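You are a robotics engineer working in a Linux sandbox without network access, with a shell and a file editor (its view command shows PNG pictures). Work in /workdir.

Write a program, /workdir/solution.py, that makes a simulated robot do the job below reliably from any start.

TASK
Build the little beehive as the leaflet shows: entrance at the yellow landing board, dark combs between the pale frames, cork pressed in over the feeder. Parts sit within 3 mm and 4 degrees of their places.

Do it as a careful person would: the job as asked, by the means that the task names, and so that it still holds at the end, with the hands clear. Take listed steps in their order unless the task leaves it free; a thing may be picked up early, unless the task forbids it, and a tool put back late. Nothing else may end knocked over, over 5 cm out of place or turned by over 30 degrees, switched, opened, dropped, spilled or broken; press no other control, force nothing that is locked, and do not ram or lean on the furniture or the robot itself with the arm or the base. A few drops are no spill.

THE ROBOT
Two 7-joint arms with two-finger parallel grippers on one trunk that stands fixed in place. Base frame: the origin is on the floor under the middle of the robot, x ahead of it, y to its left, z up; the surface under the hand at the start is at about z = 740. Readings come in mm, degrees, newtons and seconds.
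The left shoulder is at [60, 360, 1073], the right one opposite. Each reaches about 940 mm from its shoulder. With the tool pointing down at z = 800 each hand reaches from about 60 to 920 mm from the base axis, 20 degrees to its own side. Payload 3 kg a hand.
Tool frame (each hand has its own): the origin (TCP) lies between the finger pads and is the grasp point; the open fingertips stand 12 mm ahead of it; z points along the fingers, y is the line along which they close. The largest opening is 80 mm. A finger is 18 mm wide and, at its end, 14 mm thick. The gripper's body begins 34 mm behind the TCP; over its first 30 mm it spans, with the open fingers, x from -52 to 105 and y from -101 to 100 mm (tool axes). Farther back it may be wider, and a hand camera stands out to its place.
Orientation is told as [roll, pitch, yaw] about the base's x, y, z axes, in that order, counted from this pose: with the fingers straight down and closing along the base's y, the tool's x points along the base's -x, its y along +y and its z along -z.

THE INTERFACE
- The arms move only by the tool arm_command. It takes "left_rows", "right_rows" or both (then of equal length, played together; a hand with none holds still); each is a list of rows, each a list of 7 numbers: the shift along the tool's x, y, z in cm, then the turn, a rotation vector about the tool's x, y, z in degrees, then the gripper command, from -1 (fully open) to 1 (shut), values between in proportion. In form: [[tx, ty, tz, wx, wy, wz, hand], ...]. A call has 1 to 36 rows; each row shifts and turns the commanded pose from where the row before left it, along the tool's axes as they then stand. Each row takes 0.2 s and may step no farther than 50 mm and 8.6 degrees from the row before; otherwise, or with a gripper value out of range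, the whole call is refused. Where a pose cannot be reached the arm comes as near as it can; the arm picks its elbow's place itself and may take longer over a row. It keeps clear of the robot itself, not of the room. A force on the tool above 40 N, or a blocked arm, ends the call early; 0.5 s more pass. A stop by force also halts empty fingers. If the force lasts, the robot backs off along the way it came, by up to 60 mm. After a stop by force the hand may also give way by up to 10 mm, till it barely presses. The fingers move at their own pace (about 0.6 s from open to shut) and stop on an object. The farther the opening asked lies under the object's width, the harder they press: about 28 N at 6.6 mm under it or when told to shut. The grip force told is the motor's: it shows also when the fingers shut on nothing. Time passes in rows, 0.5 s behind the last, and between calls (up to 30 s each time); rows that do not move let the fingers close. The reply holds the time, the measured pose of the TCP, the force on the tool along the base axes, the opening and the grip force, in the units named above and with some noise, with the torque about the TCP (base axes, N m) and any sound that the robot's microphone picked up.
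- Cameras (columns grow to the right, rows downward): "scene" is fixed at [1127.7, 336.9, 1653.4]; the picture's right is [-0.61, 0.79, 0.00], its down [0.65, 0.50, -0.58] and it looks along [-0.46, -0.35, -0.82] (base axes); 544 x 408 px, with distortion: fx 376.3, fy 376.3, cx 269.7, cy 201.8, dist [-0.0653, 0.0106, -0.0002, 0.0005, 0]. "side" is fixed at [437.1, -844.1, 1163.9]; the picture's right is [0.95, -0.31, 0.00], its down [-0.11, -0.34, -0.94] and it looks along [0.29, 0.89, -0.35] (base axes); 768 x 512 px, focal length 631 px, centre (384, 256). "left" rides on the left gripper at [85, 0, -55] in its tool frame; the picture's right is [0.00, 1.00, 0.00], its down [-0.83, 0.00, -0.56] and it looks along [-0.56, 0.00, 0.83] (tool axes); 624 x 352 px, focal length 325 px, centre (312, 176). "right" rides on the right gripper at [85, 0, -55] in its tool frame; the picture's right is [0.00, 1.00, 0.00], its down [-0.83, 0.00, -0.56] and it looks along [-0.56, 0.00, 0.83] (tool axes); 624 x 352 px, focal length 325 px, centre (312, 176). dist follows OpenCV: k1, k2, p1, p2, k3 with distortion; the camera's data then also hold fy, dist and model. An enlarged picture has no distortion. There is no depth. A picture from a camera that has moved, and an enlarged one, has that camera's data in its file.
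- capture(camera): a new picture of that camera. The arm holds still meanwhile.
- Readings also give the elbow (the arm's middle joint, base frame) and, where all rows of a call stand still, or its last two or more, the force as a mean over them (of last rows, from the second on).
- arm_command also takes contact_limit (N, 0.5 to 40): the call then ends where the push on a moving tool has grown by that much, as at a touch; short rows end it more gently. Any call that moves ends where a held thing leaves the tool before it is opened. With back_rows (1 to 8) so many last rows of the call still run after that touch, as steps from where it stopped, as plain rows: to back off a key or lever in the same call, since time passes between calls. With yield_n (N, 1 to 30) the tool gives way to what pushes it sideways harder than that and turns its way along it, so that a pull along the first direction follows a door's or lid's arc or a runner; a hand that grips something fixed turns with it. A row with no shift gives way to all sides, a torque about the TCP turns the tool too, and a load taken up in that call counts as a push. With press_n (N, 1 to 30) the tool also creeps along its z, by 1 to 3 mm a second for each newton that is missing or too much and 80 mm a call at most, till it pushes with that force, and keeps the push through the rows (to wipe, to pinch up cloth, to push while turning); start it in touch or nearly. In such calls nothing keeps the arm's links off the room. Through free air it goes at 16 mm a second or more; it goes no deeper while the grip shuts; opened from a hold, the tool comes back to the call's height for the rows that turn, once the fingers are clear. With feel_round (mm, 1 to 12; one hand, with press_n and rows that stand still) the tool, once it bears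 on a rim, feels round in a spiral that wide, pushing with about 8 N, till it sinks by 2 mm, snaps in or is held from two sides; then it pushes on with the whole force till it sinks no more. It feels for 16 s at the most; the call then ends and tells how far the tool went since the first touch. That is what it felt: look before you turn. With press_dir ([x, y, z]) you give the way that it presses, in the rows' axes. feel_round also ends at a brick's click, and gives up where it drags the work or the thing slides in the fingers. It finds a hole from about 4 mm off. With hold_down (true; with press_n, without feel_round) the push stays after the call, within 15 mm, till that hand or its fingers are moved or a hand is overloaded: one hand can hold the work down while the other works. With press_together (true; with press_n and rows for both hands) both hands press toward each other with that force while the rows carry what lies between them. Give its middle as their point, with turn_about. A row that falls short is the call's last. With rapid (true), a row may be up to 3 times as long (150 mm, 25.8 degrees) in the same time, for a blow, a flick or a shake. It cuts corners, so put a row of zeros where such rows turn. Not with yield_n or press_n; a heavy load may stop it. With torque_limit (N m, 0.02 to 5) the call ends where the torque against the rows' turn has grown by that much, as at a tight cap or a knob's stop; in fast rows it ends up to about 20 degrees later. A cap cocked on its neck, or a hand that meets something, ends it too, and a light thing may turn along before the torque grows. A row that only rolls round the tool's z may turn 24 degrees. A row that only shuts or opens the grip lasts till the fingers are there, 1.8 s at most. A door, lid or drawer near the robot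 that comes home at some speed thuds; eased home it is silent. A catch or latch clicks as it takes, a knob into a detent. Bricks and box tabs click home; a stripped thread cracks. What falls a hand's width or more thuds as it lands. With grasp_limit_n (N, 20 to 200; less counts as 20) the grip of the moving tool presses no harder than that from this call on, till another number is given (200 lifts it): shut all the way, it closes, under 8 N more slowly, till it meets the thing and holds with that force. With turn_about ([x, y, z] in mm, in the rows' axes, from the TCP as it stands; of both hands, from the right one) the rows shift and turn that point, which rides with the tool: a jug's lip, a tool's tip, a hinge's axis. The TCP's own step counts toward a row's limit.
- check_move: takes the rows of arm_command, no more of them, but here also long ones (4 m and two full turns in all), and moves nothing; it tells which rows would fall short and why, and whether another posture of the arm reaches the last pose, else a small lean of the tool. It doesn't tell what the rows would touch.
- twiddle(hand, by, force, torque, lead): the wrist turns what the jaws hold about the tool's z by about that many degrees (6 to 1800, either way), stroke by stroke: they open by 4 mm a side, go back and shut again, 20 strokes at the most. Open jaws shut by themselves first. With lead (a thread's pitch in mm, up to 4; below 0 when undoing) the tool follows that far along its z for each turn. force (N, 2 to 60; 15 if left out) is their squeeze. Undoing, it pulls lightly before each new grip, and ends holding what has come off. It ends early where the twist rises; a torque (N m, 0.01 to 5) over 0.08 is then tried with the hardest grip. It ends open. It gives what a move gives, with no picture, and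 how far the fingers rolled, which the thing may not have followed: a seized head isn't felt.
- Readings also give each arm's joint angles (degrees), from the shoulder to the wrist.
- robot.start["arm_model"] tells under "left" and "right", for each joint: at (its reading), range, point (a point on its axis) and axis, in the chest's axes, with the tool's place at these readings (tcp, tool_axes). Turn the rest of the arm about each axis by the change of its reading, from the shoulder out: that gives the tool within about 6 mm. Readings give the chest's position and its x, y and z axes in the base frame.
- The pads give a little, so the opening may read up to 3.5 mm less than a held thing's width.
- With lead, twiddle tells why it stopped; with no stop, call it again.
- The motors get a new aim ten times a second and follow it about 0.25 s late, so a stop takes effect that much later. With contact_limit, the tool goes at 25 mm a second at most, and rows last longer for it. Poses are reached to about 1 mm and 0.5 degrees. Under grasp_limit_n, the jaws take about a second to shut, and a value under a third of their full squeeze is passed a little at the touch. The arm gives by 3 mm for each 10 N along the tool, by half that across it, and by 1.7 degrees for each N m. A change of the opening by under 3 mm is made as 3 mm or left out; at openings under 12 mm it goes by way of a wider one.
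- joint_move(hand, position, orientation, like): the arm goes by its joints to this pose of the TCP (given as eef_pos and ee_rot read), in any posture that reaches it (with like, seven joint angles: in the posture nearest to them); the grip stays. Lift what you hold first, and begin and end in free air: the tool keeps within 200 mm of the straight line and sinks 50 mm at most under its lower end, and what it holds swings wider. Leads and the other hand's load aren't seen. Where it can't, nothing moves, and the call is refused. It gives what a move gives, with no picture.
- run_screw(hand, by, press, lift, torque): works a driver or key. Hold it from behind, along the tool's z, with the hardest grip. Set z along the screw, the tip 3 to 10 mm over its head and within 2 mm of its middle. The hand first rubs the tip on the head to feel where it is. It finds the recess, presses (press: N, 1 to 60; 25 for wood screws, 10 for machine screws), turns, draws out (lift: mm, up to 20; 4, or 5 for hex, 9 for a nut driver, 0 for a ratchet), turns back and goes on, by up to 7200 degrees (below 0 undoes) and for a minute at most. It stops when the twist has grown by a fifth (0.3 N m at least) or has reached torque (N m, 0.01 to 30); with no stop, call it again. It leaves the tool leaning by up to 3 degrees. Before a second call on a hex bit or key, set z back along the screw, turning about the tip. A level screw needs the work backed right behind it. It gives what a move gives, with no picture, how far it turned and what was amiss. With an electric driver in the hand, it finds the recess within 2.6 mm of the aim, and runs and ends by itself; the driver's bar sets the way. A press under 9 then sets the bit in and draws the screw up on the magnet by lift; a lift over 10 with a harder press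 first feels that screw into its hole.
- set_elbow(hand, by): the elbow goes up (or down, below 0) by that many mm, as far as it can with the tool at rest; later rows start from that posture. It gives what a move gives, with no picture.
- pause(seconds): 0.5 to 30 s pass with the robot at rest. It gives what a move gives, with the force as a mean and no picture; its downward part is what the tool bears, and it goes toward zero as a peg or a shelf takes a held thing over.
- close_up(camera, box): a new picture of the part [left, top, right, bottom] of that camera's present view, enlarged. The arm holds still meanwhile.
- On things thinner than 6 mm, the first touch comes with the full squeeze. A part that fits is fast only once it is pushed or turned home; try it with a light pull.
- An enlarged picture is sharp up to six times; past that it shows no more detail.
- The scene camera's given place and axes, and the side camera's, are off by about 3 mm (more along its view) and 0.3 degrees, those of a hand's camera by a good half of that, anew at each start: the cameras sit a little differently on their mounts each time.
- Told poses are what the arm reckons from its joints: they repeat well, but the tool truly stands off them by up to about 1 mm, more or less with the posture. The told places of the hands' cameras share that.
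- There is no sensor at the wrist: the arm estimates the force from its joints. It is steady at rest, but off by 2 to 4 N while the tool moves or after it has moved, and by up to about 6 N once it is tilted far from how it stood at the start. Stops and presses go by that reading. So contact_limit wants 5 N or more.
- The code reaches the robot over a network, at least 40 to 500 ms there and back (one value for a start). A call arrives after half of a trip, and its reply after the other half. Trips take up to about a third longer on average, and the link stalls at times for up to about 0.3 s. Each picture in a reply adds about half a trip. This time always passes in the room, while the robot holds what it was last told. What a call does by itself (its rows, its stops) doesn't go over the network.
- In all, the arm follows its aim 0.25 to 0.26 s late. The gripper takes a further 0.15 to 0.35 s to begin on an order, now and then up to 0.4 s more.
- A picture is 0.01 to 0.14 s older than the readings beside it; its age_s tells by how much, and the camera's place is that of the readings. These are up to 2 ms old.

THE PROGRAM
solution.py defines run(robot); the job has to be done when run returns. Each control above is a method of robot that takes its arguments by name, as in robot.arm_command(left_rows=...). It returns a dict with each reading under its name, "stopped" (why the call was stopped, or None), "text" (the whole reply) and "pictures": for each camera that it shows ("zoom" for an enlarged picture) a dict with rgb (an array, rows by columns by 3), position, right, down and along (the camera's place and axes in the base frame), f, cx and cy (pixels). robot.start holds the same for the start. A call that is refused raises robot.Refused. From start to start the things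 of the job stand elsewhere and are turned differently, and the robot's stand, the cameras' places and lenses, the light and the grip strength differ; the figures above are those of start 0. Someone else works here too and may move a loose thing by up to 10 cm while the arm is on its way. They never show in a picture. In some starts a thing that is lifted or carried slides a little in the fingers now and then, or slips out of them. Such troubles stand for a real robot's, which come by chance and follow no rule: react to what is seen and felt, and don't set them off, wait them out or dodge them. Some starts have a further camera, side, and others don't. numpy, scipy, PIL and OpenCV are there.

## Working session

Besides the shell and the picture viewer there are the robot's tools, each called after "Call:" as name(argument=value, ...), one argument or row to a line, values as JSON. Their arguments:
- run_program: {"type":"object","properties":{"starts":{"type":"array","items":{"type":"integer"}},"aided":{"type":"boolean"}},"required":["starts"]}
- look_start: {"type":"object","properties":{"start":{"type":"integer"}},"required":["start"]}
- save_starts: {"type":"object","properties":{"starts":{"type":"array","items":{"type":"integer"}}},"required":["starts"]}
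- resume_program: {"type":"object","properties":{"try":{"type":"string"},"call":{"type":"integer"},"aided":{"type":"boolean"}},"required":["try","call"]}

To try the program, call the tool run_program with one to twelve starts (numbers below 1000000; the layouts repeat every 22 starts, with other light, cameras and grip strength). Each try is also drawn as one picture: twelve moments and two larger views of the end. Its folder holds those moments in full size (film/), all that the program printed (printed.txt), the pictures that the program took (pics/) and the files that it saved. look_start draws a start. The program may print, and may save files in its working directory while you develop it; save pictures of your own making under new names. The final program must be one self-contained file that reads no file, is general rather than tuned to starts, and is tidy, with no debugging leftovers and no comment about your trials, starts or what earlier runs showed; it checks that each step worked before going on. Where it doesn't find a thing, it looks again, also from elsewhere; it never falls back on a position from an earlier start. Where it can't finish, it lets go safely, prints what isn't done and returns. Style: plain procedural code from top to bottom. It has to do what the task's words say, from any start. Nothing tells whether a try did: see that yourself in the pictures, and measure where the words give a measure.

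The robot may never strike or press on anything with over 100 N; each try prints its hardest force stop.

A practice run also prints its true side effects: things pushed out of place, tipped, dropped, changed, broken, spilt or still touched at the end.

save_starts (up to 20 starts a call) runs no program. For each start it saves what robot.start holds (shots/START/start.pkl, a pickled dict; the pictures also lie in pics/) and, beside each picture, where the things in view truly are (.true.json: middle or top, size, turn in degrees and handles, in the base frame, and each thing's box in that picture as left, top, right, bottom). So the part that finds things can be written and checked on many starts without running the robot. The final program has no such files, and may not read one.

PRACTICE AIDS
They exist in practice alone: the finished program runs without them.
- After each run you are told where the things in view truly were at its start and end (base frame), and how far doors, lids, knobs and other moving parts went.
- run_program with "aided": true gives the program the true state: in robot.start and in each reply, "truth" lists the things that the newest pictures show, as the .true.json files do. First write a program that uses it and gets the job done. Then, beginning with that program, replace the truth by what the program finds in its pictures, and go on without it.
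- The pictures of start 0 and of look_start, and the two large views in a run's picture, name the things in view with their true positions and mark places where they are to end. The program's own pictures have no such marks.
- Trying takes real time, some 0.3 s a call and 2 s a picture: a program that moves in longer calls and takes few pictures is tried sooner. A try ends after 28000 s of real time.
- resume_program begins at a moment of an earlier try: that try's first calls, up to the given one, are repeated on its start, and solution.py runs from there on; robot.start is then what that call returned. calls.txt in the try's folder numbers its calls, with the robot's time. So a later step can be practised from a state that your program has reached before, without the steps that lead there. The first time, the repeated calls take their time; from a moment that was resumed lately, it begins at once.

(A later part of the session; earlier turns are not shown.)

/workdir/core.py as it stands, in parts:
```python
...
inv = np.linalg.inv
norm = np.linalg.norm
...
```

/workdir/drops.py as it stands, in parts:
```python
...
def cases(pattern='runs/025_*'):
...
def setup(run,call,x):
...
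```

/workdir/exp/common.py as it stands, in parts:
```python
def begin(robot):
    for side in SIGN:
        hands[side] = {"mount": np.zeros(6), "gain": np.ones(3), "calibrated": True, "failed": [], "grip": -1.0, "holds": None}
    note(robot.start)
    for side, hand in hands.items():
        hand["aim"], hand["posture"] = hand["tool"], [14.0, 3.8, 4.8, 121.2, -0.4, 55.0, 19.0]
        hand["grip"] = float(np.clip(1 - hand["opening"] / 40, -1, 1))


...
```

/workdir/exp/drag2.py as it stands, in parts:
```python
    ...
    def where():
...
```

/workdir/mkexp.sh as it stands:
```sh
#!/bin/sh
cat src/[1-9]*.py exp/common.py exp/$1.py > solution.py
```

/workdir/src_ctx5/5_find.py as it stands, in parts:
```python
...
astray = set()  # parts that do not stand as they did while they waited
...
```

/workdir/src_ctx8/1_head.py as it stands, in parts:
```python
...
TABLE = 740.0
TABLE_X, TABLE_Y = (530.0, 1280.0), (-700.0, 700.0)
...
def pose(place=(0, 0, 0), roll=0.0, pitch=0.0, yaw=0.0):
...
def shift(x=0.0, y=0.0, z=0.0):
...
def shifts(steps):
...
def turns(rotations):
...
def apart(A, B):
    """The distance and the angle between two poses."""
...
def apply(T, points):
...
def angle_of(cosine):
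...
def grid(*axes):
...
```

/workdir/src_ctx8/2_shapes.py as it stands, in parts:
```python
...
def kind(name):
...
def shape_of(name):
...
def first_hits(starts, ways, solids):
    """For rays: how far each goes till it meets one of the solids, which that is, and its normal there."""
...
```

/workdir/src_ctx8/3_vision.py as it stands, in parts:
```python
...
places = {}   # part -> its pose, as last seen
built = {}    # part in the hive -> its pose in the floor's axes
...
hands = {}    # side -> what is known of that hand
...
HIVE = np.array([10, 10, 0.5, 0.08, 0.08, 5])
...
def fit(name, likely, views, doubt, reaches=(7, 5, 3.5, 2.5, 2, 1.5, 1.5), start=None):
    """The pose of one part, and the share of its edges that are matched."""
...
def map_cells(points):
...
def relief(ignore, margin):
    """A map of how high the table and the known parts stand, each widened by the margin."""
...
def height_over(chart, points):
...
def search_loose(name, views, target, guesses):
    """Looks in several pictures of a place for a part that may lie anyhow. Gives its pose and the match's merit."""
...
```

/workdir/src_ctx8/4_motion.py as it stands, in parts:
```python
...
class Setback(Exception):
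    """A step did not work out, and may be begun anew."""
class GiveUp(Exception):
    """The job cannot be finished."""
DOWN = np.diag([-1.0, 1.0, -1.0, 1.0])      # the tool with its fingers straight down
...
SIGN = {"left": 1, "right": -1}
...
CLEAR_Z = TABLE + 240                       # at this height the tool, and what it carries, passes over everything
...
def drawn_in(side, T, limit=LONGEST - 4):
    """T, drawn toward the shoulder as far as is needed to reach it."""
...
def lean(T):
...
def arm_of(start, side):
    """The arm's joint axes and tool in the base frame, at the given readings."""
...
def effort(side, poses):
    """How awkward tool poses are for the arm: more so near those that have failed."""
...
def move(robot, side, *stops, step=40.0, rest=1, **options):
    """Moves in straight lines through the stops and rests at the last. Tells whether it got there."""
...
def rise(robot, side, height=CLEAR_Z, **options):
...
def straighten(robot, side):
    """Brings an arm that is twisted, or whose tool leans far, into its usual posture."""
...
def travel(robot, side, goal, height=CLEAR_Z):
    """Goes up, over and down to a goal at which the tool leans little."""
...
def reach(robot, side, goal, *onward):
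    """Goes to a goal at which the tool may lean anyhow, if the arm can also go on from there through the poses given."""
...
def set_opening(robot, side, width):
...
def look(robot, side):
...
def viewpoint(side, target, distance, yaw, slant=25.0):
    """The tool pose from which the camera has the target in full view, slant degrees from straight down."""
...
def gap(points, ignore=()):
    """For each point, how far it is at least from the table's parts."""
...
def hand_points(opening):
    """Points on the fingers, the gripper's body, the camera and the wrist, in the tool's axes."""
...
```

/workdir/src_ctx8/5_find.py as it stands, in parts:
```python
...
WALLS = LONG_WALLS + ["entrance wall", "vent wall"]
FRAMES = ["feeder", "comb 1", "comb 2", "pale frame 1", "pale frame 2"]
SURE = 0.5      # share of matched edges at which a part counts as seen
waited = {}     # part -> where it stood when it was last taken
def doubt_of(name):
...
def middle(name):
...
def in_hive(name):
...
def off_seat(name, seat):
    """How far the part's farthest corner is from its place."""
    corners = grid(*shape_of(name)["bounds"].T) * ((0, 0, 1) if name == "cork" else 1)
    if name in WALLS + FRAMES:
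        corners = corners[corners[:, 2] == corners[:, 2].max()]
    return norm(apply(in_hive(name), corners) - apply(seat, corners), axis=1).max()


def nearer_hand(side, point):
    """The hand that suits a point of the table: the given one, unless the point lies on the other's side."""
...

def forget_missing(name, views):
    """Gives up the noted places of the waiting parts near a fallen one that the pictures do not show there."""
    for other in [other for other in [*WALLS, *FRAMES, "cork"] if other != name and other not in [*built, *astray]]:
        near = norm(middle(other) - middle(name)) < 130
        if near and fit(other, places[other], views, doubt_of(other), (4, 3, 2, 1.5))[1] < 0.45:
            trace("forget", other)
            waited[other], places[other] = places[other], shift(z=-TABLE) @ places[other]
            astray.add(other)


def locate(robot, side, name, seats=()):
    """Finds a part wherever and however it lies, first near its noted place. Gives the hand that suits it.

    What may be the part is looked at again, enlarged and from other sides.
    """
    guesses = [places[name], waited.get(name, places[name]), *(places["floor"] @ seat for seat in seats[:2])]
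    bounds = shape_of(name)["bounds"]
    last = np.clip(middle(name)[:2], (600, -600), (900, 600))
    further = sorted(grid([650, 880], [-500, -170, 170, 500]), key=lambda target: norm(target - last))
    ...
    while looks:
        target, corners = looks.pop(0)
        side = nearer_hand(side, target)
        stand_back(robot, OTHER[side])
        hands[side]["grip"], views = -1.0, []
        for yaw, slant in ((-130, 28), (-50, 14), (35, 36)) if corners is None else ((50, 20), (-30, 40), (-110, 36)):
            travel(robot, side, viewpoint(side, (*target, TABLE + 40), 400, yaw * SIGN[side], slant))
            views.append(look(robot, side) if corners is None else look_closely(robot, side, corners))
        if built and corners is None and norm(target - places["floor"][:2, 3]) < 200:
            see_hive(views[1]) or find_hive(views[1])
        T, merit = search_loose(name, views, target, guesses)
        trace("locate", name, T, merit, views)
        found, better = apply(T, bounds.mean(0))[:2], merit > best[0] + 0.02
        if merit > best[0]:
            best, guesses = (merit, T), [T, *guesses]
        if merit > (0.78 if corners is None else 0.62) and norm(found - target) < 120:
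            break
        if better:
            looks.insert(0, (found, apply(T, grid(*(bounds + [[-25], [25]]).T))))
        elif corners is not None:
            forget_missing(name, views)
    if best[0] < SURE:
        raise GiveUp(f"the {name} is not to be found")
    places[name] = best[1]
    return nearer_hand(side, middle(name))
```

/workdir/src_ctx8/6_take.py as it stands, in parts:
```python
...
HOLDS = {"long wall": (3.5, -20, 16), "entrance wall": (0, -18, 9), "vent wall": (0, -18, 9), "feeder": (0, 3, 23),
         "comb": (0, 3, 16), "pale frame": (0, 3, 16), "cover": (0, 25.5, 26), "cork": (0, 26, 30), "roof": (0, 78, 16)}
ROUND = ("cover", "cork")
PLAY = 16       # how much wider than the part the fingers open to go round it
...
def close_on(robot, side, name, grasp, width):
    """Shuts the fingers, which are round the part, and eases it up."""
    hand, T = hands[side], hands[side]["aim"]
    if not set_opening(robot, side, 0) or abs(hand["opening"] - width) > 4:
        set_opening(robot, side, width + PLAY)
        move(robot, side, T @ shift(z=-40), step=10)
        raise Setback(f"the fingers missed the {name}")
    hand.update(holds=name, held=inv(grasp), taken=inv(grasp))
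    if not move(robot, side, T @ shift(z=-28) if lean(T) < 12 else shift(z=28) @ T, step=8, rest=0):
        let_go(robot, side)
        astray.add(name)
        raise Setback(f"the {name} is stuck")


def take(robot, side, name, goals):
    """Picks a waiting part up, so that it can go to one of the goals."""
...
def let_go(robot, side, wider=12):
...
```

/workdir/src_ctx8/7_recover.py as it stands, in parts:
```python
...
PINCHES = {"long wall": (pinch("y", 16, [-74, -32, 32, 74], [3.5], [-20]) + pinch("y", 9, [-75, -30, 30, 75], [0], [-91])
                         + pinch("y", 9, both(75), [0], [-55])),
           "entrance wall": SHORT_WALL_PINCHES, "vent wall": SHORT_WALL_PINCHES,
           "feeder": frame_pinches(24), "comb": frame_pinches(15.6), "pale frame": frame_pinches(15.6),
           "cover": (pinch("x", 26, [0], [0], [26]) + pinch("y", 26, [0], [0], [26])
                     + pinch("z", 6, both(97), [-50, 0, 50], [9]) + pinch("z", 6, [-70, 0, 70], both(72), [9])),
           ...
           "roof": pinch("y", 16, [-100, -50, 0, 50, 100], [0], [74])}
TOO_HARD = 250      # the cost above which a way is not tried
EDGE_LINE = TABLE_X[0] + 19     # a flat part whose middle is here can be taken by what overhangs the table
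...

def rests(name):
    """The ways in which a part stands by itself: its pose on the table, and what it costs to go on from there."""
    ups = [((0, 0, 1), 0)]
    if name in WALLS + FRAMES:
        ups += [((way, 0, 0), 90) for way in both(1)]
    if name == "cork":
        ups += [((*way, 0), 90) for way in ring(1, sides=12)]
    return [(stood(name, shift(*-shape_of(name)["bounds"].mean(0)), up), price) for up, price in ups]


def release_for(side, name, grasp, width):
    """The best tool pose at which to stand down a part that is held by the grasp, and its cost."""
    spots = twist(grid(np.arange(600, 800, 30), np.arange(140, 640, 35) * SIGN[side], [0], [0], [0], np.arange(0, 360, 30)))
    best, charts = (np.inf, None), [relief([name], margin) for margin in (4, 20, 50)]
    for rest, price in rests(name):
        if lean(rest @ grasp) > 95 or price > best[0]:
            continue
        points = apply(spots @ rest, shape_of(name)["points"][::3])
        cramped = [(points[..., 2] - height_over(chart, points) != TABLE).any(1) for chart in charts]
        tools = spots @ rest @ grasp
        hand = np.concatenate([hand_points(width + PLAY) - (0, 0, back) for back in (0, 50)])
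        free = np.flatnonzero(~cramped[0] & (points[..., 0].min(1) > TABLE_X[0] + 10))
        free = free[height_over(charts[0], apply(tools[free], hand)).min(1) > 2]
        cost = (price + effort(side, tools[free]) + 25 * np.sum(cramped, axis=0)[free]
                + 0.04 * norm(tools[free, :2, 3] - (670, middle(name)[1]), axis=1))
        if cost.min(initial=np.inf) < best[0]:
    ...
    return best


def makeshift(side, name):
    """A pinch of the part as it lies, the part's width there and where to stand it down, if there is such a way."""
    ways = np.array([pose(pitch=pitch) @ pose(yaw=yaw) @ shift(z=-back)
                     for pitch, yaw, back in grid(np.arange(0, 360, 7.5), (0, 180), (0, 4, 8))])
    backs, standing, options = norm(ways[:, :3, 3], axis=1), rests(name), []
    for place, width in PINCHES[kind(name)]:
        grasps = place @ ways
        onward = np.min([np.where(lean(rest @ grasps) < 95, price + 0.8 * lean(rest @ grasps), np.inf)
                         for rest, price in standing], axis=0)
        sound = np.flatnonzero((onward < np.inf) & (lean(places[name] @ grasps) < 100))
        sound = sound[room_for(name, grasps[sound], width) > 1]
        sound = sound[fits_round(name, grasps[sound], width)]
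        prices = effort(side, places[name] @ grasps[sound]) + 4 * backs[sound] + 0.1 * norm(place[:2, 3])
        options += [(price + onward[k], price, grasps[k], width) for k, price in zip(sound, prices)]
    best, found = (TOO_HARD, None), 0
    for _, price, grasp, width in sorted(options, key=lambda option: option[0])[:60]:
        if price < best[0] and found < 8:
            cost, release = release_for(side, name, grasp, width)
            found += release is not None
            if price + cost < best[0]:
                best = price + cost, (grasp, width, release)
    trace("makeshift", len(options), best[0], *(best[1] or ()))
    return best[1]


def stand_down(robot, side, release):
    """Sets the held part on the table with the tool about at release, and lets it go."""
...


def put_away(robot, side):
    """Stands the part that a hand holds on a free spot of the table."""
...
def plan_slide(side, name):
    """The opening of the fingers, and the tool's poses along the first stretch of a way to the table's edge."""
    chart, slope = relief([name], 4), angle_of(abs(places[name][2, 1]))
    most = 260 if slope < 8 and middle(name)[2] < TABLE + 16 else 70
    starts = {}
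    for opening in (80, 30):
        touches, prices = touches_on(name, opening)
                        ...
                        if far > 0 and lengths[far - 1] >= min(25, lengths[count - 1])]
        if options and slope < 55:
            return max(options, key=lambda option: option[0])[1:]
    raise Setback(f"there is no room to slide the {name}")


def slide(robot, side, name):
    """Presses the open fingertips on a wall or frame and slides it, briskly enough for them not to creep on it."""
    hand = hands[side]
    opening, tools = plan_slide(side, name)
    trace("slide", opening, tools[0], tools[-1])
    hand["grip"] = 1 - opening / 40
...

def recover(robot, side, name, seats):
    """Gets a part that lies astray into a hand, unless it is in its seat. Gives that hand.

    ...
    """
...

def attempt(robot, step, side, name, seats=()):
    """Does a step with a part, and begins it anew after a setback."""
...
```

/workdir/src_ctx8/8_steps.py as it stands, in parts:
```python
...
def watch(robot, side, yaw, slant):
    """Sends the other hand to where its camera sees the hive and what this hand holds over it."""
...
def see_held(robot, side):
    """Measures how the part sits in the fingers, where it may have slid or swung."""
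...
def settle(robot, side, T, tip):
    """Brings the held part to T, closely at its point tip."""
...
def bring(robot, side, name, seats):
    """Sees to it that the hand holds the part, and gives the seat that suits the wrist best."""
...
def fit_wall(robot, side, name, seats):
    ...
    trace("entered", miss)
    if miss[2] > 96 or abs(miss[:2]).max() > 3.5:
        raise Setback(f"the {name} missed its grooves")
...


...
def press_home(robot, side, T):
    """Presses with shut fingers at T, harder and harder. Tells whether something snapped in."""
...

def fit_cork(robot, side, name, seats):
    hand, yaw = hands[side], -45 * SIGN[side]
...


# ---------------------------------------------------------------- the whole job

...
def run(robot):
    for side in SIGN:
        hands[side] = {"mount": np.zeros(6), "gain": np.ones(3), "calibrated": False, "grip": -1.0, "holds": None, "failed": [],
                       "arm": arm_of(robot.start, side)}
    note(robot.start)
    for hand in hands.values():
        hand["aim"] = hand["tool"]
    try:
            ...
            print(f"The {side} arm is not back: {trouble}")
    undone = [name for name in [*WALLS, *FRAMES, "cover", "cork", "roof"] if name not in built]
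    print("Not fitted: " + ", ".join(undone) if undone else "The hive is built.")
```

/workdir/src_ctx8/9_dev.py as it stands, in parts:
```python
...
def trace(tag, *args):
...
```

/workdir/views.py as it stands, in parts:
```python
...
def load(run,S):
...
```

View /workdir/v/a.png

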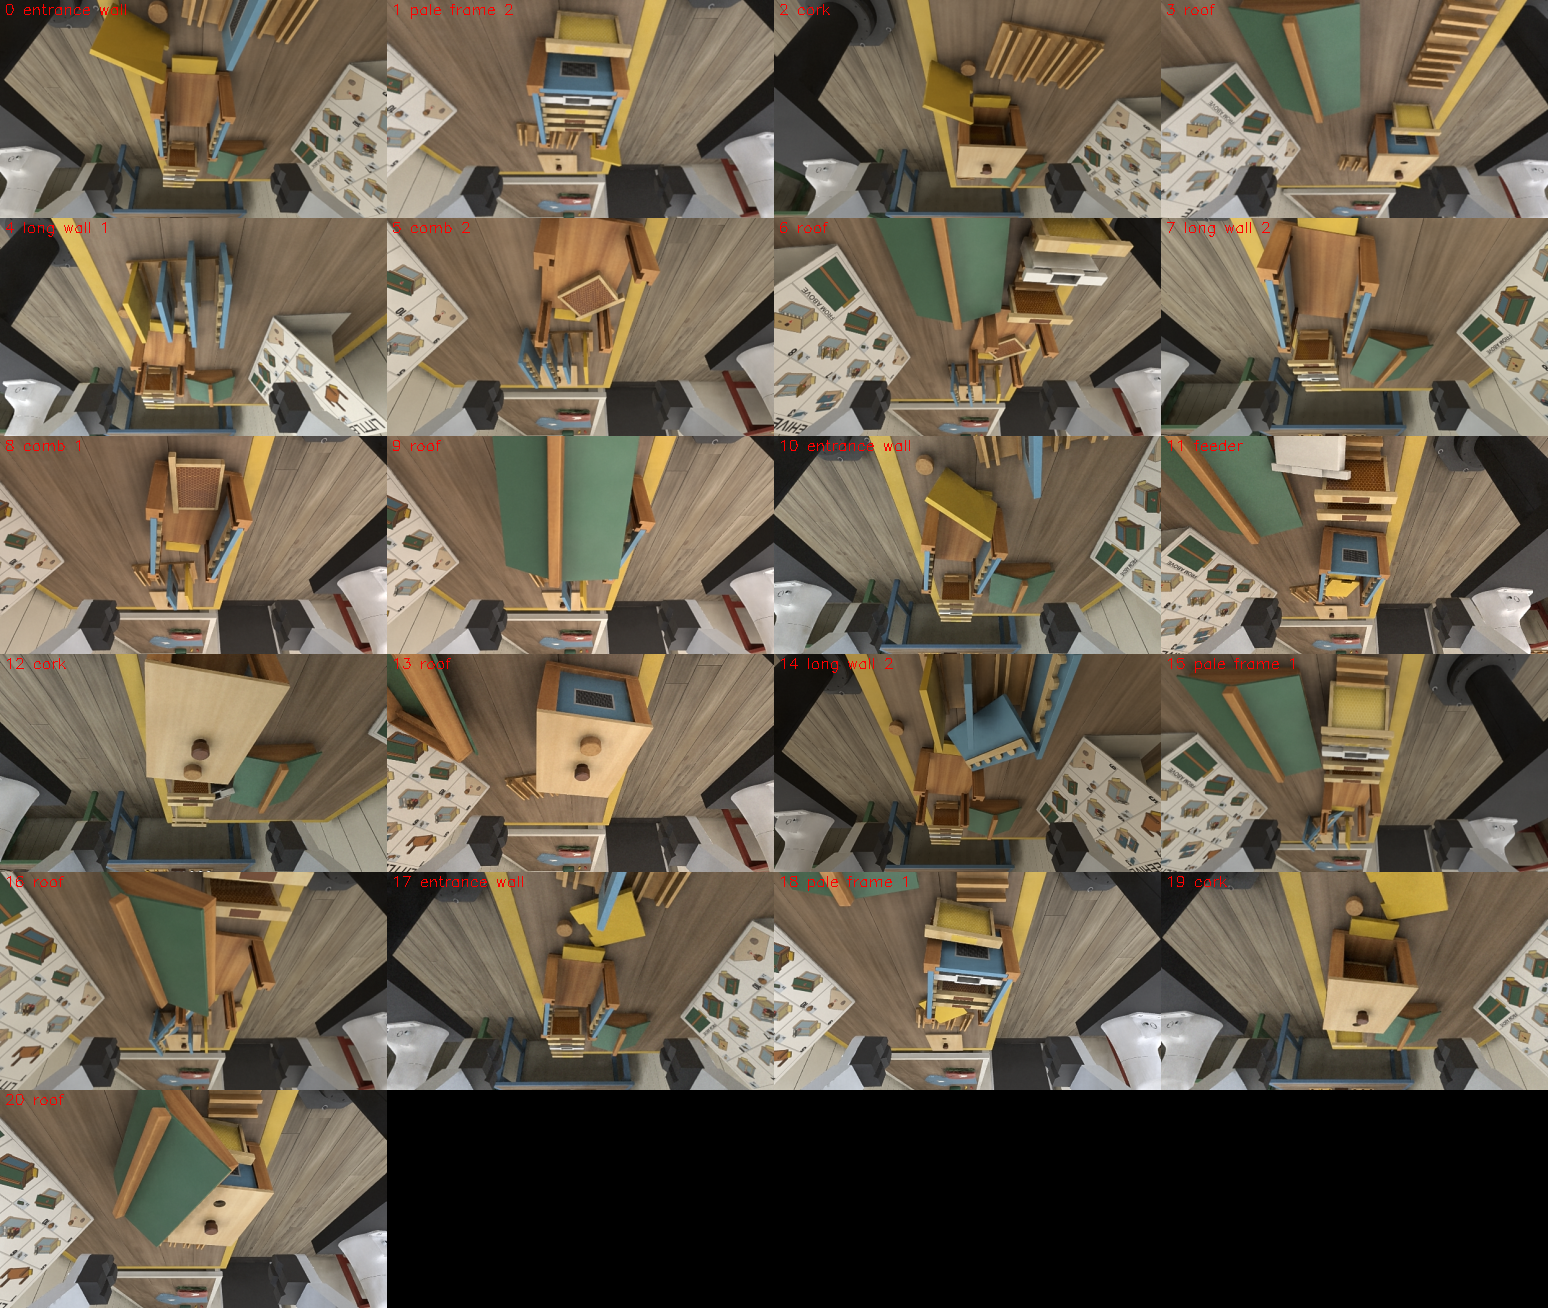

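```bash
cd /workdir && python3 - <<'E'
import re
p='src/7_recover.py'; s=open(p).read()
a=s.index('TOO_HARD = 250'); b=s.index('def rests(name)')
s=s[:a]+'''TOO_HARD = 300      # the cost above which a way is not tried
EDGE_LINE = TABLE_X[0] + 19     # a flat part whose middle is here can be taken by what overhangs the table

# The fingers may go round a part askew, as it will turn to the pads when they shut. An entry gives the tool's turn,
# how much wider than the part the fingers open, and a price.
ENTRIES = [(np.eye(4), PLAY, 0), (np.eye(4), 8, 25)] + [
    (pose(roll=roll, yaw=yaw), PLAY + 0.3 * np.hypot(roll, yaw), 20 + 2 * np.hypot(roll, yaw))
    for roll, yaw in sorted(grid(np.arange(-36, 37, 12), [-22, 0, 22]), key=norm)[1:]]


def entry_costs(side, name, grasps, width, entry):
    """For each grasp of a part where it lies: what it costs to get there, endlessly much if the hand would meet something."""
    askew, play, price = entry
    tools, points, chart = places[name] @ grasps @ askew, hand_points(width + play), relief([name], 2)
    sound = np.flatnonzero(lean(tools) < 100)
    for ground, back in ((chart, 0), (chart, 20), (chart, 40), (relief([], 2), 60)):
        sound = sound[height_over(ground, apply(tools[sound], points - (0, 0, back))).min(1) > 1]
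    around = apply(grasps[sound] @ askew, np.r_[points, points - (0, 0, 15)])
    sound = sound[np.all([(around @ planes[:, :3].T - planes[:, 3]).max(2).min(1) > 1
                          for planes in shape_of(name)["solids"]], axis=0)]
    costs = np.full(len(grasps), np.inf)
    costs[sound] = price + effort(side, tools[sound])
    return costs


def proper_grasp(side, name, seats):
    """A grasp of the part as it lies with which it can go straight to a seat, its width and the entry, if there is one."""
    slides = np.zeros((1, 3)) if name in ROUND else grid([0, -15, 15, -30, 30], [0], [0, 6] if name in WALLS else [0])
    options, width = (shifts(slides)[:, None] @ grasps(name)).reshape(-1, 4, 4), HOLDS[kind(name)][2]
    costs = np.array([entry_costs(side, name, options, width, entry) for entry in ENTRIES])
    costs += np.repeat(abs(slides) @ (1, 1, 3), len(grasps(name)))
    if seats:
        costs += np.min([effort(side, places["floor"] @ seat @ options) for seat in seats], axis=0)
    entry, best = np.unravel_index(costs.argmin(), costs.shape)
    trace("proper", costs.min(), options[best], *ENTRIES[entry])
    return (options[best], width, ENTRIES[entry]) if costs.min() < TOO_HARD else None


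def seize(robot, side, name, grasp, width, entry):
    """Takes a part that lies anyhow, by the given grasp."""
    hand, T = hands[side], places[name] @ grasp @ entry[0]
    hand["failed"].append(T)
    hand["grip"] = 1 - (width + entry[1]) / 40
    reach(robot, side, T @ shift(z=-60), T, drawn_in(side, shift(z=60) @ T))
    if not move(robot, side, T @ shift(z=-32), step=5, rest=2, contact_limit=8):
        raise Setback(f"the hand met something on its way to the {name}")
    miss = (T @ shift(z=-32) - hand["tool"])[:3, 3]
    if not move(robot, side, shift(*0.7 * miss) @ T, step=3, contact_limit=7):
        short = apart(hand["tool"], T)[0]
        move(robot, side, hand["aim"] @ shift(z=-1 if short < 4 else -50), step=10)
        if short >= 4:
            raise Setback(f"the hand met something at the {name}")
    close_on(robot, side, name, grasp, width)
    rise(robot, side, CLEAR_Z + 40, step=25)
    hand["failed"].pop()


'''+s[b:]
a=s.index('def makeshift(side'); b=s.index('def stand_down')
s=s[:a]+'''def makeshift(side, name):
    """A pinch of the part as it lies, its width, the entry and where to stand the part down, if there is such a way."""
    ways = np.array([pose(pitch=pitch) @ pose(yaw=yaw) @ shift(z=-back)
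                     for pitch, yaw, back in grid(np.arange(0, 360, 7.5), (0, 180), (0, 4, 8))])
    standing, best = rests(name), (TOO_HARD, None)
    for entry in ENTRIES:
        options = []
        for place, width in PINCHES[kind(name)]:
            onward = np.min([np.where(lean(rest @ place @ ways) < 95, price + 0.8 * lean(rest @ place @ ways), np.inf)
                             for rest, price in standing], axis=0)
            grasps, onward = place @ ways[onward < np.inf], onward[onward < np.inf]
            prices = entry_costs(side, name, grasps, width, entry) + 4 * norm((grasps - place)[:, :3, 3], axis=1)
            prices += 0.1 * norm(place[:2, 3])
            options += [(prices[k] + onward[k], prices[k], grasps[k], width) for k in np.flatnonzero(prices + onward < best[0])]
        for _, price, grasp, width in sorted(options, key=lambda option: option[0])[:10]:
            cost, release = release_for(side, name, grasp, width)
            if price + cost < best[0]:
                best = price + cost, (grasp, width, entry, release)
        if best[0] < 130 + entry[2]:
            break
    trace("makeshift", best[0], *((best[1][0], *best[1][2], best[1][3]) if best[1] else ()))
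    return best[1]


'''+s[b:]
s=s.replace('''        if options and slope < 55:
            return max(options, key=lambda option: option[0])[1:]
    raise Setback(f"there is no room to slide the {name}")


def slide(robot, side, name):
    """Presses the open fingertips on a wall or frame and slides it, briskly enough for them not to creep on it."""
    hand = hands[side]
    opening, tools = plan_slide(side, name)
''','''        if options:
            return max(options, key=lambda option: option[0])[1:]
    return None


def slide(robot, side, name, opening, tools):
    """Presses the open fingertips on a wall or frame and slides it, briskly enough for them not to creep on it."""
    hand = hands[side]
''')
s=s.replace('''    chart, slope = relief([name], 4), angle_of(abs(places[name][2, 1]))
''','''    chart, slope = relief([name], 4), angle_of(abs(places[name][2, 1]))
    if name not in WALLS + FRAMES or slope > 55:
        return None
''')
a=s.index('def recover(robot'); b=s.index('def attempt(')
s=s[:a]+'''def nudge(robot, side, name):
    """Pushes a part a little with the shut fingers, whichever way it has the most room."""
    hand, model, chart = hands[side], shape_of(name), relief([name], 2)
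    points, options = apply(places[name], model["points"]), []
    crest = points[points[:, 2] > points[:, 2].max() - 12].mean(0)
    for angle in np.arange(0, 360, 15):
        way = pose(yaw=angle)[:3, 0]
        behind = apply(inv(places[name]), crest - 200 * way)
        length = first_hits(behind, way[None] @ places[name][:3, :3], model["solids"])[0][0]
        if length < np.inf:
            tools = shift(*crest + (length - 222) * way + (0, 0, 8)) @ turns(grid([0], [0], np.arange(0, 360, 30))) @ DOWN
            for ground, ahead in ((relief([], 2), 0), (chart, 20), (chart, 40), (chart, 60)):
                tools = tools[height_over(ground, apply(tools, hand_points(0)) + ahead * way).min(1) > 1]
            blocked = np.mean([height_over(chart, points + ahead * way) < -3 for ahead in (20, 40)])
            price = 400 * blocked + 0.5 * norm(crest[:2] + 40 * way[:2] - (700, crest[1]))
            options += [(price + cost, T, way) for cost, T in zip(effort(side, tools), tools) if cost < TOO_HARD]
    if not options:
        raise GiveUp(f"the {name} lies where it cannot be taken")
    _, T, way = min(options, key=lambda option: option[0])
    trace("nudge", T, way)
    hand["grip"] = 1.0
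    hand["failed"].append(T)
    reach(robot, side, shift(z=40) @ T, T)
    if move(robot, side, T, step=5, contact_limit=7):
        move(robot, side, shift(*50 * way) @ T, step=4, contact_limit=10)
    move(robot, side, shift(*(0, 0, 45) - 4 * way) @ hand["aim"], step=10)


def recover(robot, side, name, seats):
    """Gets a part that lies astray into a hand, unless it is in its seat. Gives that hand.

    A part that offers no proper grasp is stood down anew, slid to the table's edge or nudged, till it does.
    """
    if name == "floor":
        raise GiveUp("the floor is not to be found")
    for hand in hands.values():
        hand["failed"] = []
    for _ in range(20):
        try:
            put_away(robot, side)
            rise(robot, side, step=20)
            side = locate(robot, side, name, seats)
            seat = min(seats, key=lambda seat: off_seat(name, seat), default=None)
            if seats and off_seat(name, seat) < 2.5:
                if name != "cork":      # which is still to be pressed
                    built[name] = seat
                break
            if way := proper_grasp(side, name, seats):
                seize(robot, side, name, *way)
                straighten(robot, side)
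                break
            if way := makeshift(side, name):
                seize(robot, side, name, *way[:3])
                stand_down(robot, side, way[3])
            elif way := plan_slide(side, name):
                slide(robot, side, name, *way)
            else:
                nudge(robot, side, name)
        except Setback as setback:
            print(f"Setback: {setback}")
    else:
        raise GiveUp(f"the {name} could not be got back")
    astray.discard(name)
    return side


'''+s[b:]
open(p,'w').write(s)

p='src/6_take.py'; s=open(p).read()
s=s.replace('''    hand, T = hands[side], hands[side]["aim"]
    if not set_opening(robot, side, 0) or abs(hand["opening"] - width) > 4:
        set_opening(robot, side, width + PLAY)
''','''    hand, T, opening = hands[side], hands[side]["aim"], hands[side]["opening"]
    if not set_opening(robot, side, 0) or abs(hand["opening"] - width) > 4:
        set_opening(robot, side, max(opening, hand["opening"] + 6))
''')
s=s.replace('''    if not move(robot, side, T @ shift(z=-28) if lean(T) < 12 else shift(z=28) @ T, step=8, rest=0):
''','''    across = places[name][:3, :3] @ grasp[:3, 1]
''' .replace('''    across = places[name][:3, :3] @ grasp[:3, 1]
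''','''    face = places[name][:3, :3] @ grasp[:3, 1]
    up = (0, 0, 1) - face[2] * face * (abs(face[2]) < 0.6 and name in WALLS + FRAMES)     # as out of a slot
    if not move(robot, side, shift(*28 * up) @ T, step=8, rest=0):
'''))
open(p,'w').write(s)

p='src/5_find.py'; s=open(p).read()
s=s.replace('''    """How far the part's farthest corner is from its place."""''','''    """How far the part's farthest corner is from its place. Height counts most, as only a seated part goes right down."""''')
s=s.replace('''    return norm(apply(in_hive(name), corners) - apply(seat, corners), axis=1).max()''','''    return norm((apply(in_hive(name), corners) - apply(seat, corners)) * (0.6, 0.6, 1), axis=1).max()''')
open(p,'w').write(s)

p='src/8_steps.py'; s=open(p).read()
s=s.replace('abs(miss[:2]).max() > 3.5','abs(miss[:2]).max() > 5')
a=s.index('def fit_cork('); b=s.index('# ---------------------------------------------------------------- the whole job')
s=s[:a]+'''def set_cork_in(robot, side, name, seats):
    hand = hands[side]
    watch(robot, side, 50, 58)
    seat = bring(robot, side, name, seats)
    travel(robot, side, pose(apply(places["floor"] @ seat, (0, 0, 95)), yaw=-45 * SIGN[side]) @ DOWN)
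    for up in (23, 8):
        see_held(robot, side)
        hole = apply(fit("cover", places["cover"], [look(robot, side)], HIVE)[0], (64, 0, 12))
        move(robot, side, shift(*hole + (0, 0, up) - places[name][:3, 3]) @ hand["aim"], rest=2)
    settle(robot, side, shift(*hole + (0, 0, 2) - places[name][:3, 3]) @ places[name], np.zeros(3))
    move(robot, side, shift(z=-14) @ hand["aim"], step=1, contact_limit=8)
    trace("cork", places[name][:3, 3] - hole, hand["force"])
    if places[name][2, 3] > hole[2] - 5:
        raise Setback("the cork missed its hole")
    let_go(robot, side)
    places[name] = shift(*hole - (0, 0, 11))


def fit_cork(robot, side, name, seats):
    if hands[side]["holds"] or off_seat(name, seats[0]) > 5:
        set_cork_in(robot, side, name, seats)
    astray.add(name)
    yaw, hole = -45 * SIGN[side], apply(places[name], (0, 0, 11))
    on_top = pose(hole + (0, 0, 26.5), yaw=yaw) @ DOWN
    set_opening(robot, side, 0)
    travel(robot, side, shift(z=20) @ on_top)
    if not press_home(robot, side, on_top) and not press_home(robot, side, on_top):
        print("The cork has had the hardest push, but was not heard to snap in.")
    set_opening(robot, side, 60)
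    travel(robot, side, viewpoint(side, hole, 200, yaw, 55))
    places[name], share = fit(name, places["floor"] @ seats[0], [look(robot, side)], np.array([3, 3, 5, 1, 1, 0.01]))
    trace("seat", name, off_seat(name, seats[0]), share)
    if share < SURE or off_seat(name, seats[0]) > 3:
        raise Setback("the cork does not sit in its hole")
    astray.discard(name)
    built[name] = seats[0]


'''+s[b:]
open(p,'w').write(s)
E
cat > tplan.py <<'E'
"""plans recovery offline for the recorded drop cases at their true poses"""
import sys,time,pickle,numpy as np,solution as S,drops,io,contextlib
from multiprocessing import Pool
C=list(drops.cases()); TT=pickle.load(open('v/loose_truth.pkl','rb'))
start=pickle.load(open('runs/027_start66/replies.pkl','rb'))[0]
class Stop(Exception): pass
def stop(*a,**k): raise Stop()
S.reach=stop
def plan(side,name,seats):
    t0=time.time()
    if S.proper_grasp(side,name,seats) is None and not S.makeshift(side,name):
        w=S.plan_slide(side,name)
        if w: S.trace('slide',w[0],w[1][0],w[1][-1])
        else:
            try: S.nudge(None,side,name)
            except Stop: pass
            except S.GiveUp as e: print(e)
    print('   ',round(time.time()-t0,1),'s')
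def one(k):
  out=io.StringIO()
  with contextlib.redirect_stdout(out):
    side,name,seats,vs,t,target=drops.setup(*C[k]); S.places[name]=TT[k]
    for s in S.hands: S.hands[s].update(arm=S.arm_of(start,s),failed=[])
    side=S.nearer_hand(side,S.middle(name))
    print('==',k,name,side,S.middle(name).round(),round(S.angle_of(TT[k][2,2])))
    plan(side,name,seats)
  return out.getvalue()
if __name__=='__main__':
  with Pool(2) as p:
    for t in p.imap(one,list(map(int,sys.argv[1:])) or range(len(C))): print(' '.join(t.replace('#0','|').split())[:420])
E
sh build.sh && export OMP_NUM_THREADS=1 OPENBLAS_NUM_THREADS=1 && python3 tplan.py
```

```text
== 0 entrance wall left [596. 228. 798.] 90 | proper 78.26 [ 0. 0. -18. 180. 0. -0.] [0. 0. 0. 0. 0. 0.] 16 0 1.4 s
== 1 pale frame 2 right [ 655. -130. 785.] 0 | proper 52.78 [ 0. 0. 3. 180. 0. 180.] [ 0. 0. 0. -12. 0. 0.] 19.60 44.00 1.3 s
== 2 cork left [629. 255. 752.] 1 | proper 1.93 [ 0. 0. 26. -180. 0. -120.] [0. 0. 0. 0. 0. 0.] 16 0 1.5 s
== 3 roof right [ 888. -290. 780.] 0 | proper 67.96 [ 0. 0. 78. 180. 0. -0.] [ 0. 0. 0. 12. 0. 0.] 19.60 44.00 0.6 s
== 4 long wall 1 left [751. 289. 802.] 2 | proper 46.63 [ 0. 3.5 -14. 180. 0. 180. ] [0. 0. 0. 0. 0. 0.] 16 0 0.8 s
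== 5 comb 2 left [650. 63. 768.] 89 | proper inf [ 0. 0. 3. 180. 0. 180.] [0. 0. 0. 0. 0. 0.] 16 0 | makeshift 300 | ways 522.25 [-101.44 -2.56 0. ] [-67.91 -25.25 -21.3 ] [ 9.6 10.3 8.8 7.8 6.5 5.1 6.1 6.4 5.9 3.7 3.5 3.4 4.3 5.2 5.1 4.9 5.8 5.6 4.2 1.8 1.7 1.7 1.5 1.5] | slide 30 [ 655.8 48.8 789.9 -180. -20. 67.5] [625.3 37.6 789.9 180. -20. 58.6] 2.1 s
== 6 roof right [ 791. -227. 780.] 0 | proper 2.75 [ 0. 0. 78. 180. 0. -0.] [0. 0. 0. 0. 0. 0.] 16 0 0.6 s
== 7 long wall 2 left [729. -1. 812.] 1 | proper 4.62 [ 0. 3.5 -20. 180. 0. -0. ] [0. 0. 0. 0. 0. 0.] 16 0 1.4 s
== 8 comb 1 right [655. -70. 768.] 90 | proper inf [ 0. 0. 3. 180. 0. 180.] [0. 0. 0. 0. 0. 0.] 16 0 | makeshift 300 | ways 930.55 [-105.6 -34.81 -123.5 ] [-52.8 -17.41 -61.75] [ 4.6 9.6 10.6 10.6 12.3 13.3 12.2 12. 10.8 10.6 7.2 7.1 6.8 6.2 6.1 5.9 5.8 5.7 5.7 6.7 6.5 5.4 6.3 6.9] the comb 1 lies where it cannot be taken 2.0 s
== 9 roof right [ 709. -117. 846.] 32 | proper inf [ 0. 0. 78. 180. 0. 180.] [0. 0. 0. 0. 0. 0.] 16 0 | makeshift 46.25 [-100. 0. 74. 180. 0. 0.] [0. 0. 0. 0. 0. 0.] 16 0 [ 806.6 -510. 814. -180. 0. -150. ] 2.2 s
== 10 entrance wall left [683. 168. 805.] 15 | proper 8.61 [ 0. 0. -18. 180. 0. -0.] [0. 0. 0. 0. 0. 0.] 16 0 1.2 s
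== 11 feeder right [ 709. -332. 785.] 63 | proper inf [ 0. 0. 3. 180. 0. 180.] [0. 0. 0. 0. 0. 0.] 16 0 | makeshift 300 | ways 1268.92 [-159.58 -27.53 0. ] [-14.95 -20.75 0. ] [23.4 19.1 14.9 15.1 12.1 12.4 12.3 12.3 9.2 8.2 9.2 8.2 8.7 9.2 10.3 13.8 14.7 13.8 11.6 10.1 9.5 9. 7.7 6.3] | slide 30 [ 714.1 -311.2 823.1 180. 0. -67.5] [ 663. -333.7 823.1 180. 0. -67.5] 2.3 s
== 12 cork left [651. -53. 873.] 1 | proper 1.76 [ 0. 0. 26. 180. 0. -150.] [0. 0. 0. 0. 0. 0.] 16 0 1.1 s
== 13 roof right [ 926. -102. 779.] 153 | proper inf [ 0. 0. 78. 180. 0. 180.] [0. 0. 0. 0. 0. 0.] 16 0 | makeshift 300 the roof lies where it cannot be taken 0.6 s
== 14 long wall 2 left [756. 211. 800.] 55 | proper 137.39 [ 0. 3.5 -20. 180. 0. 180. ] [ 0. 0. 0. 36. 0. 22.] 28.66 104.38 1.1 s
== 15 pale frame 1 right [ 637. -339. 793.] 27 | proper inf [ 0. 0. 3. 180. 0. 180.] [0. 0. 0. 0. 0. 0.] 16 0 | makeshift 300 the pale frame 1 lies where it cannot be taken 1.3 s
== 16 roof right [ 772. -114. 827.] 40 | proper inf [ 0. 0. 78. 180. 0. 180.] [0. 0. 0. 0. 0. 0.] 16 0 | makeshift 195.06 [-100. 0. 74. 180. -90. 0.] [0. 0. 0. 0. 0. 0.] 16 0 [ 663.4 -610. 814. -150. -90. 0. ] 5.0 s
== 17 entrance wall left [735. 192. 761.] 82 | proper inf [ 0. 0. -18. 180. 0. 180.] [0. 0. 0. 0. 0. 0.] 16 0 | makeshift 300 | ways 315.39 [-185.66 -11.61 -175.27] [-172.1 -0.83 -91.65] [6. 6. 5.9 1.3 0.3 2.5 1.3 0.1 0.2 0.5 0.3 0. 0. 0. 0. 0. 0. 0. 0. 0. 0. 0. 0. 0. ] | slide 80 [750.5 185.2 778.5 180. 0. 67.5] [687.6 177.7 778.5 180. 0. 36.9] 1.8 s
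== 18 pale frame 1 right [ 661. -154. 785.] 0 | proper inf [ 0. 0. 3. 180. 0. 180.] [0. 0. 0. 0. 0. 0.] 16 0 | makeshift 300 the pale frame 1 lies where it cannot be taken 1.4 s
== 19 cork left [649. 153. 752.] 0 | proper 2.63 [ 0. 0. 26. 180. 0. -30.] [0. 0. 0. 0. 0. 0.] 16 0 1.4 s
== 20 roof right [ 768. -119. 834.] 52 | proper inf [ 0. 0. 78. 180. 0. 180.] [0. 0. 0. 0. 0. 0.] 16 0 | makeshift 95.35 [102. 0. 77.5 180. 30. 0. ] [0. 0. 0. 0. 0. 0.] 16 0 [ 691.7 -576. 817.5 -180. 30. -150. ] 2.8 s
```

```bash
cd /workdir && cat > /tmp/dbg.py <<'E'
import sys; sys.path.insert(0,'/workdir')
from tplan import *
from numpy.linalg import inv
import cv2
ims=[]
for k in (15,18,11):
    side,name,seats,vs,t,target=drops.setup(*C[k]); S.places[name]=TT[k]
    for s in S.hands: S.hands[s].update(arm=S.arm_of(start,s),failed=[])
    print(k,{n:S.middle(n).round().tolist() for n in S.places if np.linalg.norm(S.middle(n)-S.middle(name))<200})
    ch=S.relief([],0); c=S.map_cells(S.middle(name)); im=np.clip((ch-720)*1.7,0,255).astype(np.uint8); im=cv2.cvtColor(im,cv2.COLOR_GRAY2BGR)
    for p in S.map_cells(S.apply(TT[k],S.shape_of(name)['points'])): im[p[1],p[0]]=(0,0,255)
    ims.append(cv2.resize(im[c[1]-80:c[1]+80,c[0]-80:c[0]+80],None,fx=2.2,fy=2.2,interpolation=0))
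    ims.append(cv2.resize(np.ascontiguousarray(vs[1]['rgb'][...,::-1]),(624,352))[:,100:524])
cv2.imwrite('v/a.png',np.vstack([np.hstack(ims[i:i+2]) for i in (0,2,4)]))
E
export OMP_NUM_THREADS=1 OPENBLAS_NUM_THREADS=1; python3 /tmp/dbg.py
```

```text
15 {'roof': [821.0, -291.0, 780.0], 'feeder': [641.0, -305.0, 795.0], 'comb 1': [650.0, -206.0, 795.0], 'comb 2': [645.0, -255.0, 795.0], 'pale frame 1': [637.0, -339.0, 793.0], 'pale frame 2': [637.0, -354.0, 795.0], 'frame stand': [641.0, -305.0, 754.0]}
18 {'feeder': [654.0, -84.0, 812.0], 'comb 1': [665.0, -21.0, 812.0], 'comb 2': [669.0, 9.0, 813.0], 'pale frame 1': [661.0, -154.0, 785.0], 'pale frame 2': [630.0, -343.0, 795.0], 'floor': [668.0, -3.0, 803.0], 'long wall 1': [603.0, -11.0, 813.0], 'long wall 2': [726.0, -32.0, 813.0], 'vent wall': [648.0, -116.0, 813.0], 'frame stand': [631.0, -293.0, 754.0]}
11 {'roof': [854.0, -258.0, 780.0], 'feeder': [709.0, -332.0, 785.0], 'comb 1': [643.0, -233.0, 795.0], 'comb 2': [642.0, -283.0, 795.0], 'pale frame 1': [638.0, -382.0, 794.0], 'pale frame 2': [636.0, -431.0, 794.0], 'frame stand': [640.0, -332.0, 754.0]}
```

View /workdir/v/a.png

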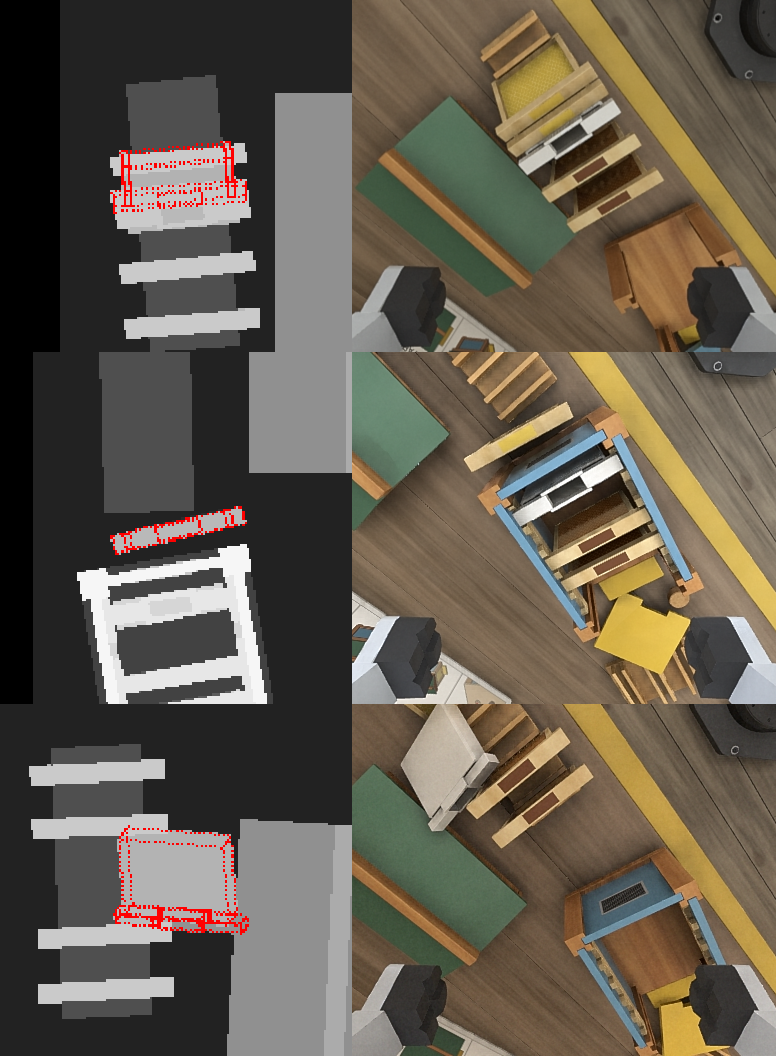

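```bash
cd /workdir && python3 - <<'E'
p='src/7_recover.py'; s=open(p).read()
a=s.index('ENTRIES = ['); b=s.index('def entry_costs')
s=s[:a]+'''ENTRIES = sorted([(pose(roll=roll, yaw=yaw), share * (PLAY + 0.3 * np.hypot(roll, yaw)), 2.5 * np.hypot(roll, yaw) + 70 * (1 - share))
                  for roll, yaw, share in grid([0, -10, 10, -22, 22, -36, 36], [0, -22, 22], [1, 0.5])], key=lambda entry: entry[2])


'''+s[b:]
s=s.replace('''+ 0.04 * norm(tools[free, :2, 3] - (670, middle(name)[1]), axis=1))''','''+ 0.04 * abs(tools[free, 0, 3] - 690) + 0.2 * np.maximum(0, 200 - abs(tools[free, 1, 3] - middle(name)[1])))''')
s=s.replace('''    """The opening of the fingers, and the tool's poses along the first stretch of a way to the table's edge."""''',
'''    """For a way to the table's edge: the fingers' opening, the tool's poses along its first stretch, and what the part sweeps."""''')
s=s.replace('''        if options:
            return max(options, key=lambda option: option[0])[1:]
    return None
''','''        if options:
            return *max(options, key=lambda option: option[0])[1:], apply(motions @ places[name], shape_of(name)["points"])
    return None
''')
s=s.replace('''def recover(robot''','''def hindrance(name, points, within):
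    """The waiting part that comes nearest to the points, if it is within that distance."""
    others = [other for other in PARTS if other != name and other not in [*built, *astray]]
    gaps = {other: gap(points, set(places) - {other}).min() for other in others}
    return min((other for other in others if gaps[other] < within), key=gaps.get, default=None)


def recover(robot''')
s=s.replace('''                stand_down(robot, side, way[3])
            elif way := plan_slide(side, name):
                slide(robot, side, name, *way)
            else:
''','''                stand_down(robot, side, way[3])
                continue
            way = plan_slide(side, name)
            other = hindrance(name, way[2], 0) if way else hindrance(name, apply(places[name], shape_of(name)["points"]), 45)
            trace("hindrance", other)
            if other:
                take(robot, side, other, [places[other]])
            elif way:
                slide(robot, side, name, *way[:2])
            else:
''')
s=s.replace('''    A part that offers no proper grasp is stood down anew, slid to the table's edge or nudged, till it does.
''','''    A part that offers no proper grasp is stood down anew, slid to the table's edge or nudged, till it does.
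    Waiting parts that hinder this are put away.
''')
open(p,'w').write(s)

p='src/5_find.py'; s=open(p).read()
s=s.replace('''SURE = 0.5 ''','''PARTS = [*WALLS, *FRAMES, "cover", "cork", "roof"]
SURE = 0.5 ''')
a=s.index('def forget_missing'); b=s.index('def locate(')
s=s[:a]+'''def check_neighbours(name, views, target):
    """Looks whether the waiting parts near a fallen one are where they were. Tells whether one has gone astray."""
    was = len(astray)
    for other in [other for other in PARTS if other != name and other not in [*built, *astray]]:
        if norm(middle(other)[:2] - target) < 150:
            T, share = fit(other, places[other], views, doubt_of(other), (5, 4, 3, 2, 1.5))
            if share < 0.55:
                waited[other] = places[other]
                T, share = search_loose(other, views, middle(other)[:2], [T])
                astray.add(other)
            trace("neighbour", other, T, share, other in astray)
            places[other] = T if share > SURE else shift(z=-TABLE) @ places[other]
    return len(astray) > was


'''+s[b:]
s=s.replace('''        if built and corners is None and norm(target''','''        if corners is None and norm(target''')
s=s.replace('''        T, merit = search_loose(name, views, target, guesses)
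        trace("locate", name, T, merit, views)
''','''        T, merit = search_loose(name, views, target, guesses)
        places[name] = T
        if corners is None and check_neighbours(name, views, target):
            T, merit = search_loose(name, views, target, [T, *guesses])
        trace("locate", name, T, merit, views)
''')
s=s.replace('''        elif corners is not None:
            forget_missing(name, views)
''','')
open(p,'w').write(s)

p='src/8_steps.py'; s=open(p).read()
s=s.replace('''[name for name in [*WALLS, *FRAMES, "cover", "cork", "roof"] if name not in built]''','''[name for name in PARTS if name not in built]''')
open(p,'w').write(s)
s=open('tplan.py').read()
s=s.replace("        if w: S.trace","        print('hindrance',S.hindrance(name,w[2],0) if w else S.hindrance(name,S.apply(S.places[name],S.shape_of(name)['points']),45))\n        if w: S.trace")
open('tplan.py','w').write(s)
s=open('exp/common.py').read()
s=s.replace('''"holds": None}''','''"holds": None,
                       "arm": arm_of(__import__("pickle").load(open("/workdir/runs/032_start68/replies.pkl", "rb"))[0], side)}''').replace('''hand["aim"], hand["posture"] = hand["tool"], [14.0, 3.8, 4.8, 121.2, -0.4, 55.0, 19.0]''','''hand["aim"] = hand["tool"]''')
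open('exp/common.py','w').write(s)
E
sh build.sh && export OMP_NUM_THREADS=1 OPENBLAS_NUM_THREADS=1 && python3 tplan.py 1 3 11 14 15 17 18 16 | sed -E 's/\| ways [^|]*\[[^]]*\][^]]*\][^]]*\]/ /'
```

```text
== 1 pale frame 2 right [ 655. -130. 785.] 0 | proper 32.58 [ 0. 0. 3. 180. 0. 180.] [ 0. 0. 0. -10. 0. 0.] 19.00 25.00 2.0 s
== 3 roof right [ 888. -290. 780.] 0 | proper 64.55 [ 0. 0. 78. 180. 0. -0.] [ 0. 0. 0. 10. 0. 0.] 19.00 25.00 1.2 s
== 11 feeder right [ 709. -332. 785.] 63 | proper inf [ 0. 0. 3. 180. 0. 180.] [0. 0. 0. 0. 0. 0.] 16.00 0.00 | makeshift 300   3.5 s
== 14 long wall 2 left [756. 211. 800.] 55 | proper 138.49 [ 0. 3.5 -20. 180. 0. 180. ] [ 0. 0. 0. 36. 0. 22.] 28.66 105.48 1.6 s
== 15 pale frame 1 right [ 637. -339. 793.] 27 | proper inf [ 0. 0. 3. 180. 0. 180.] [0. 0. 0. 0. 0. 0.] 16.00 0.00 | makeshift 300 hindrance feeder the pale frame 1 lies where it cannot be taken 2.5 s
== 17 entrance wall left [735. 192. 761.] 82 | proper inf [ 0. 0. -18. 180. 0. 180.] [0. 0. 0. 0. 0. 0.] 16.00 0.00 | makeshift 300   3.0 s
== 18 pale frame 1 right [ 661. -154. 785.] 0 | proper inf [ 0. 0. 3. 180. 0. 180.] [0. 0. 0. 0. 0. 0.] 16.00 0.00 | makeshift 300 hindrance roof the pale frame 1 lies where it cannot be taken 2.5 s
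== 16 roof right [ 772. -114. 827.] 40 | proper inf [ 0. 0. 78. 180. 0. 180.] [0. 0. 0. 0. 0. 0.] 16.00 0.00 | makeshift 158.99 [-100. 0. 74. 180. -75. 0.] [ 0. 0. 0. -10. 0. 0.] 19.00 25.00 [ 693.4 -610. 814. 180. -75. 30. ] 4.4 s
```

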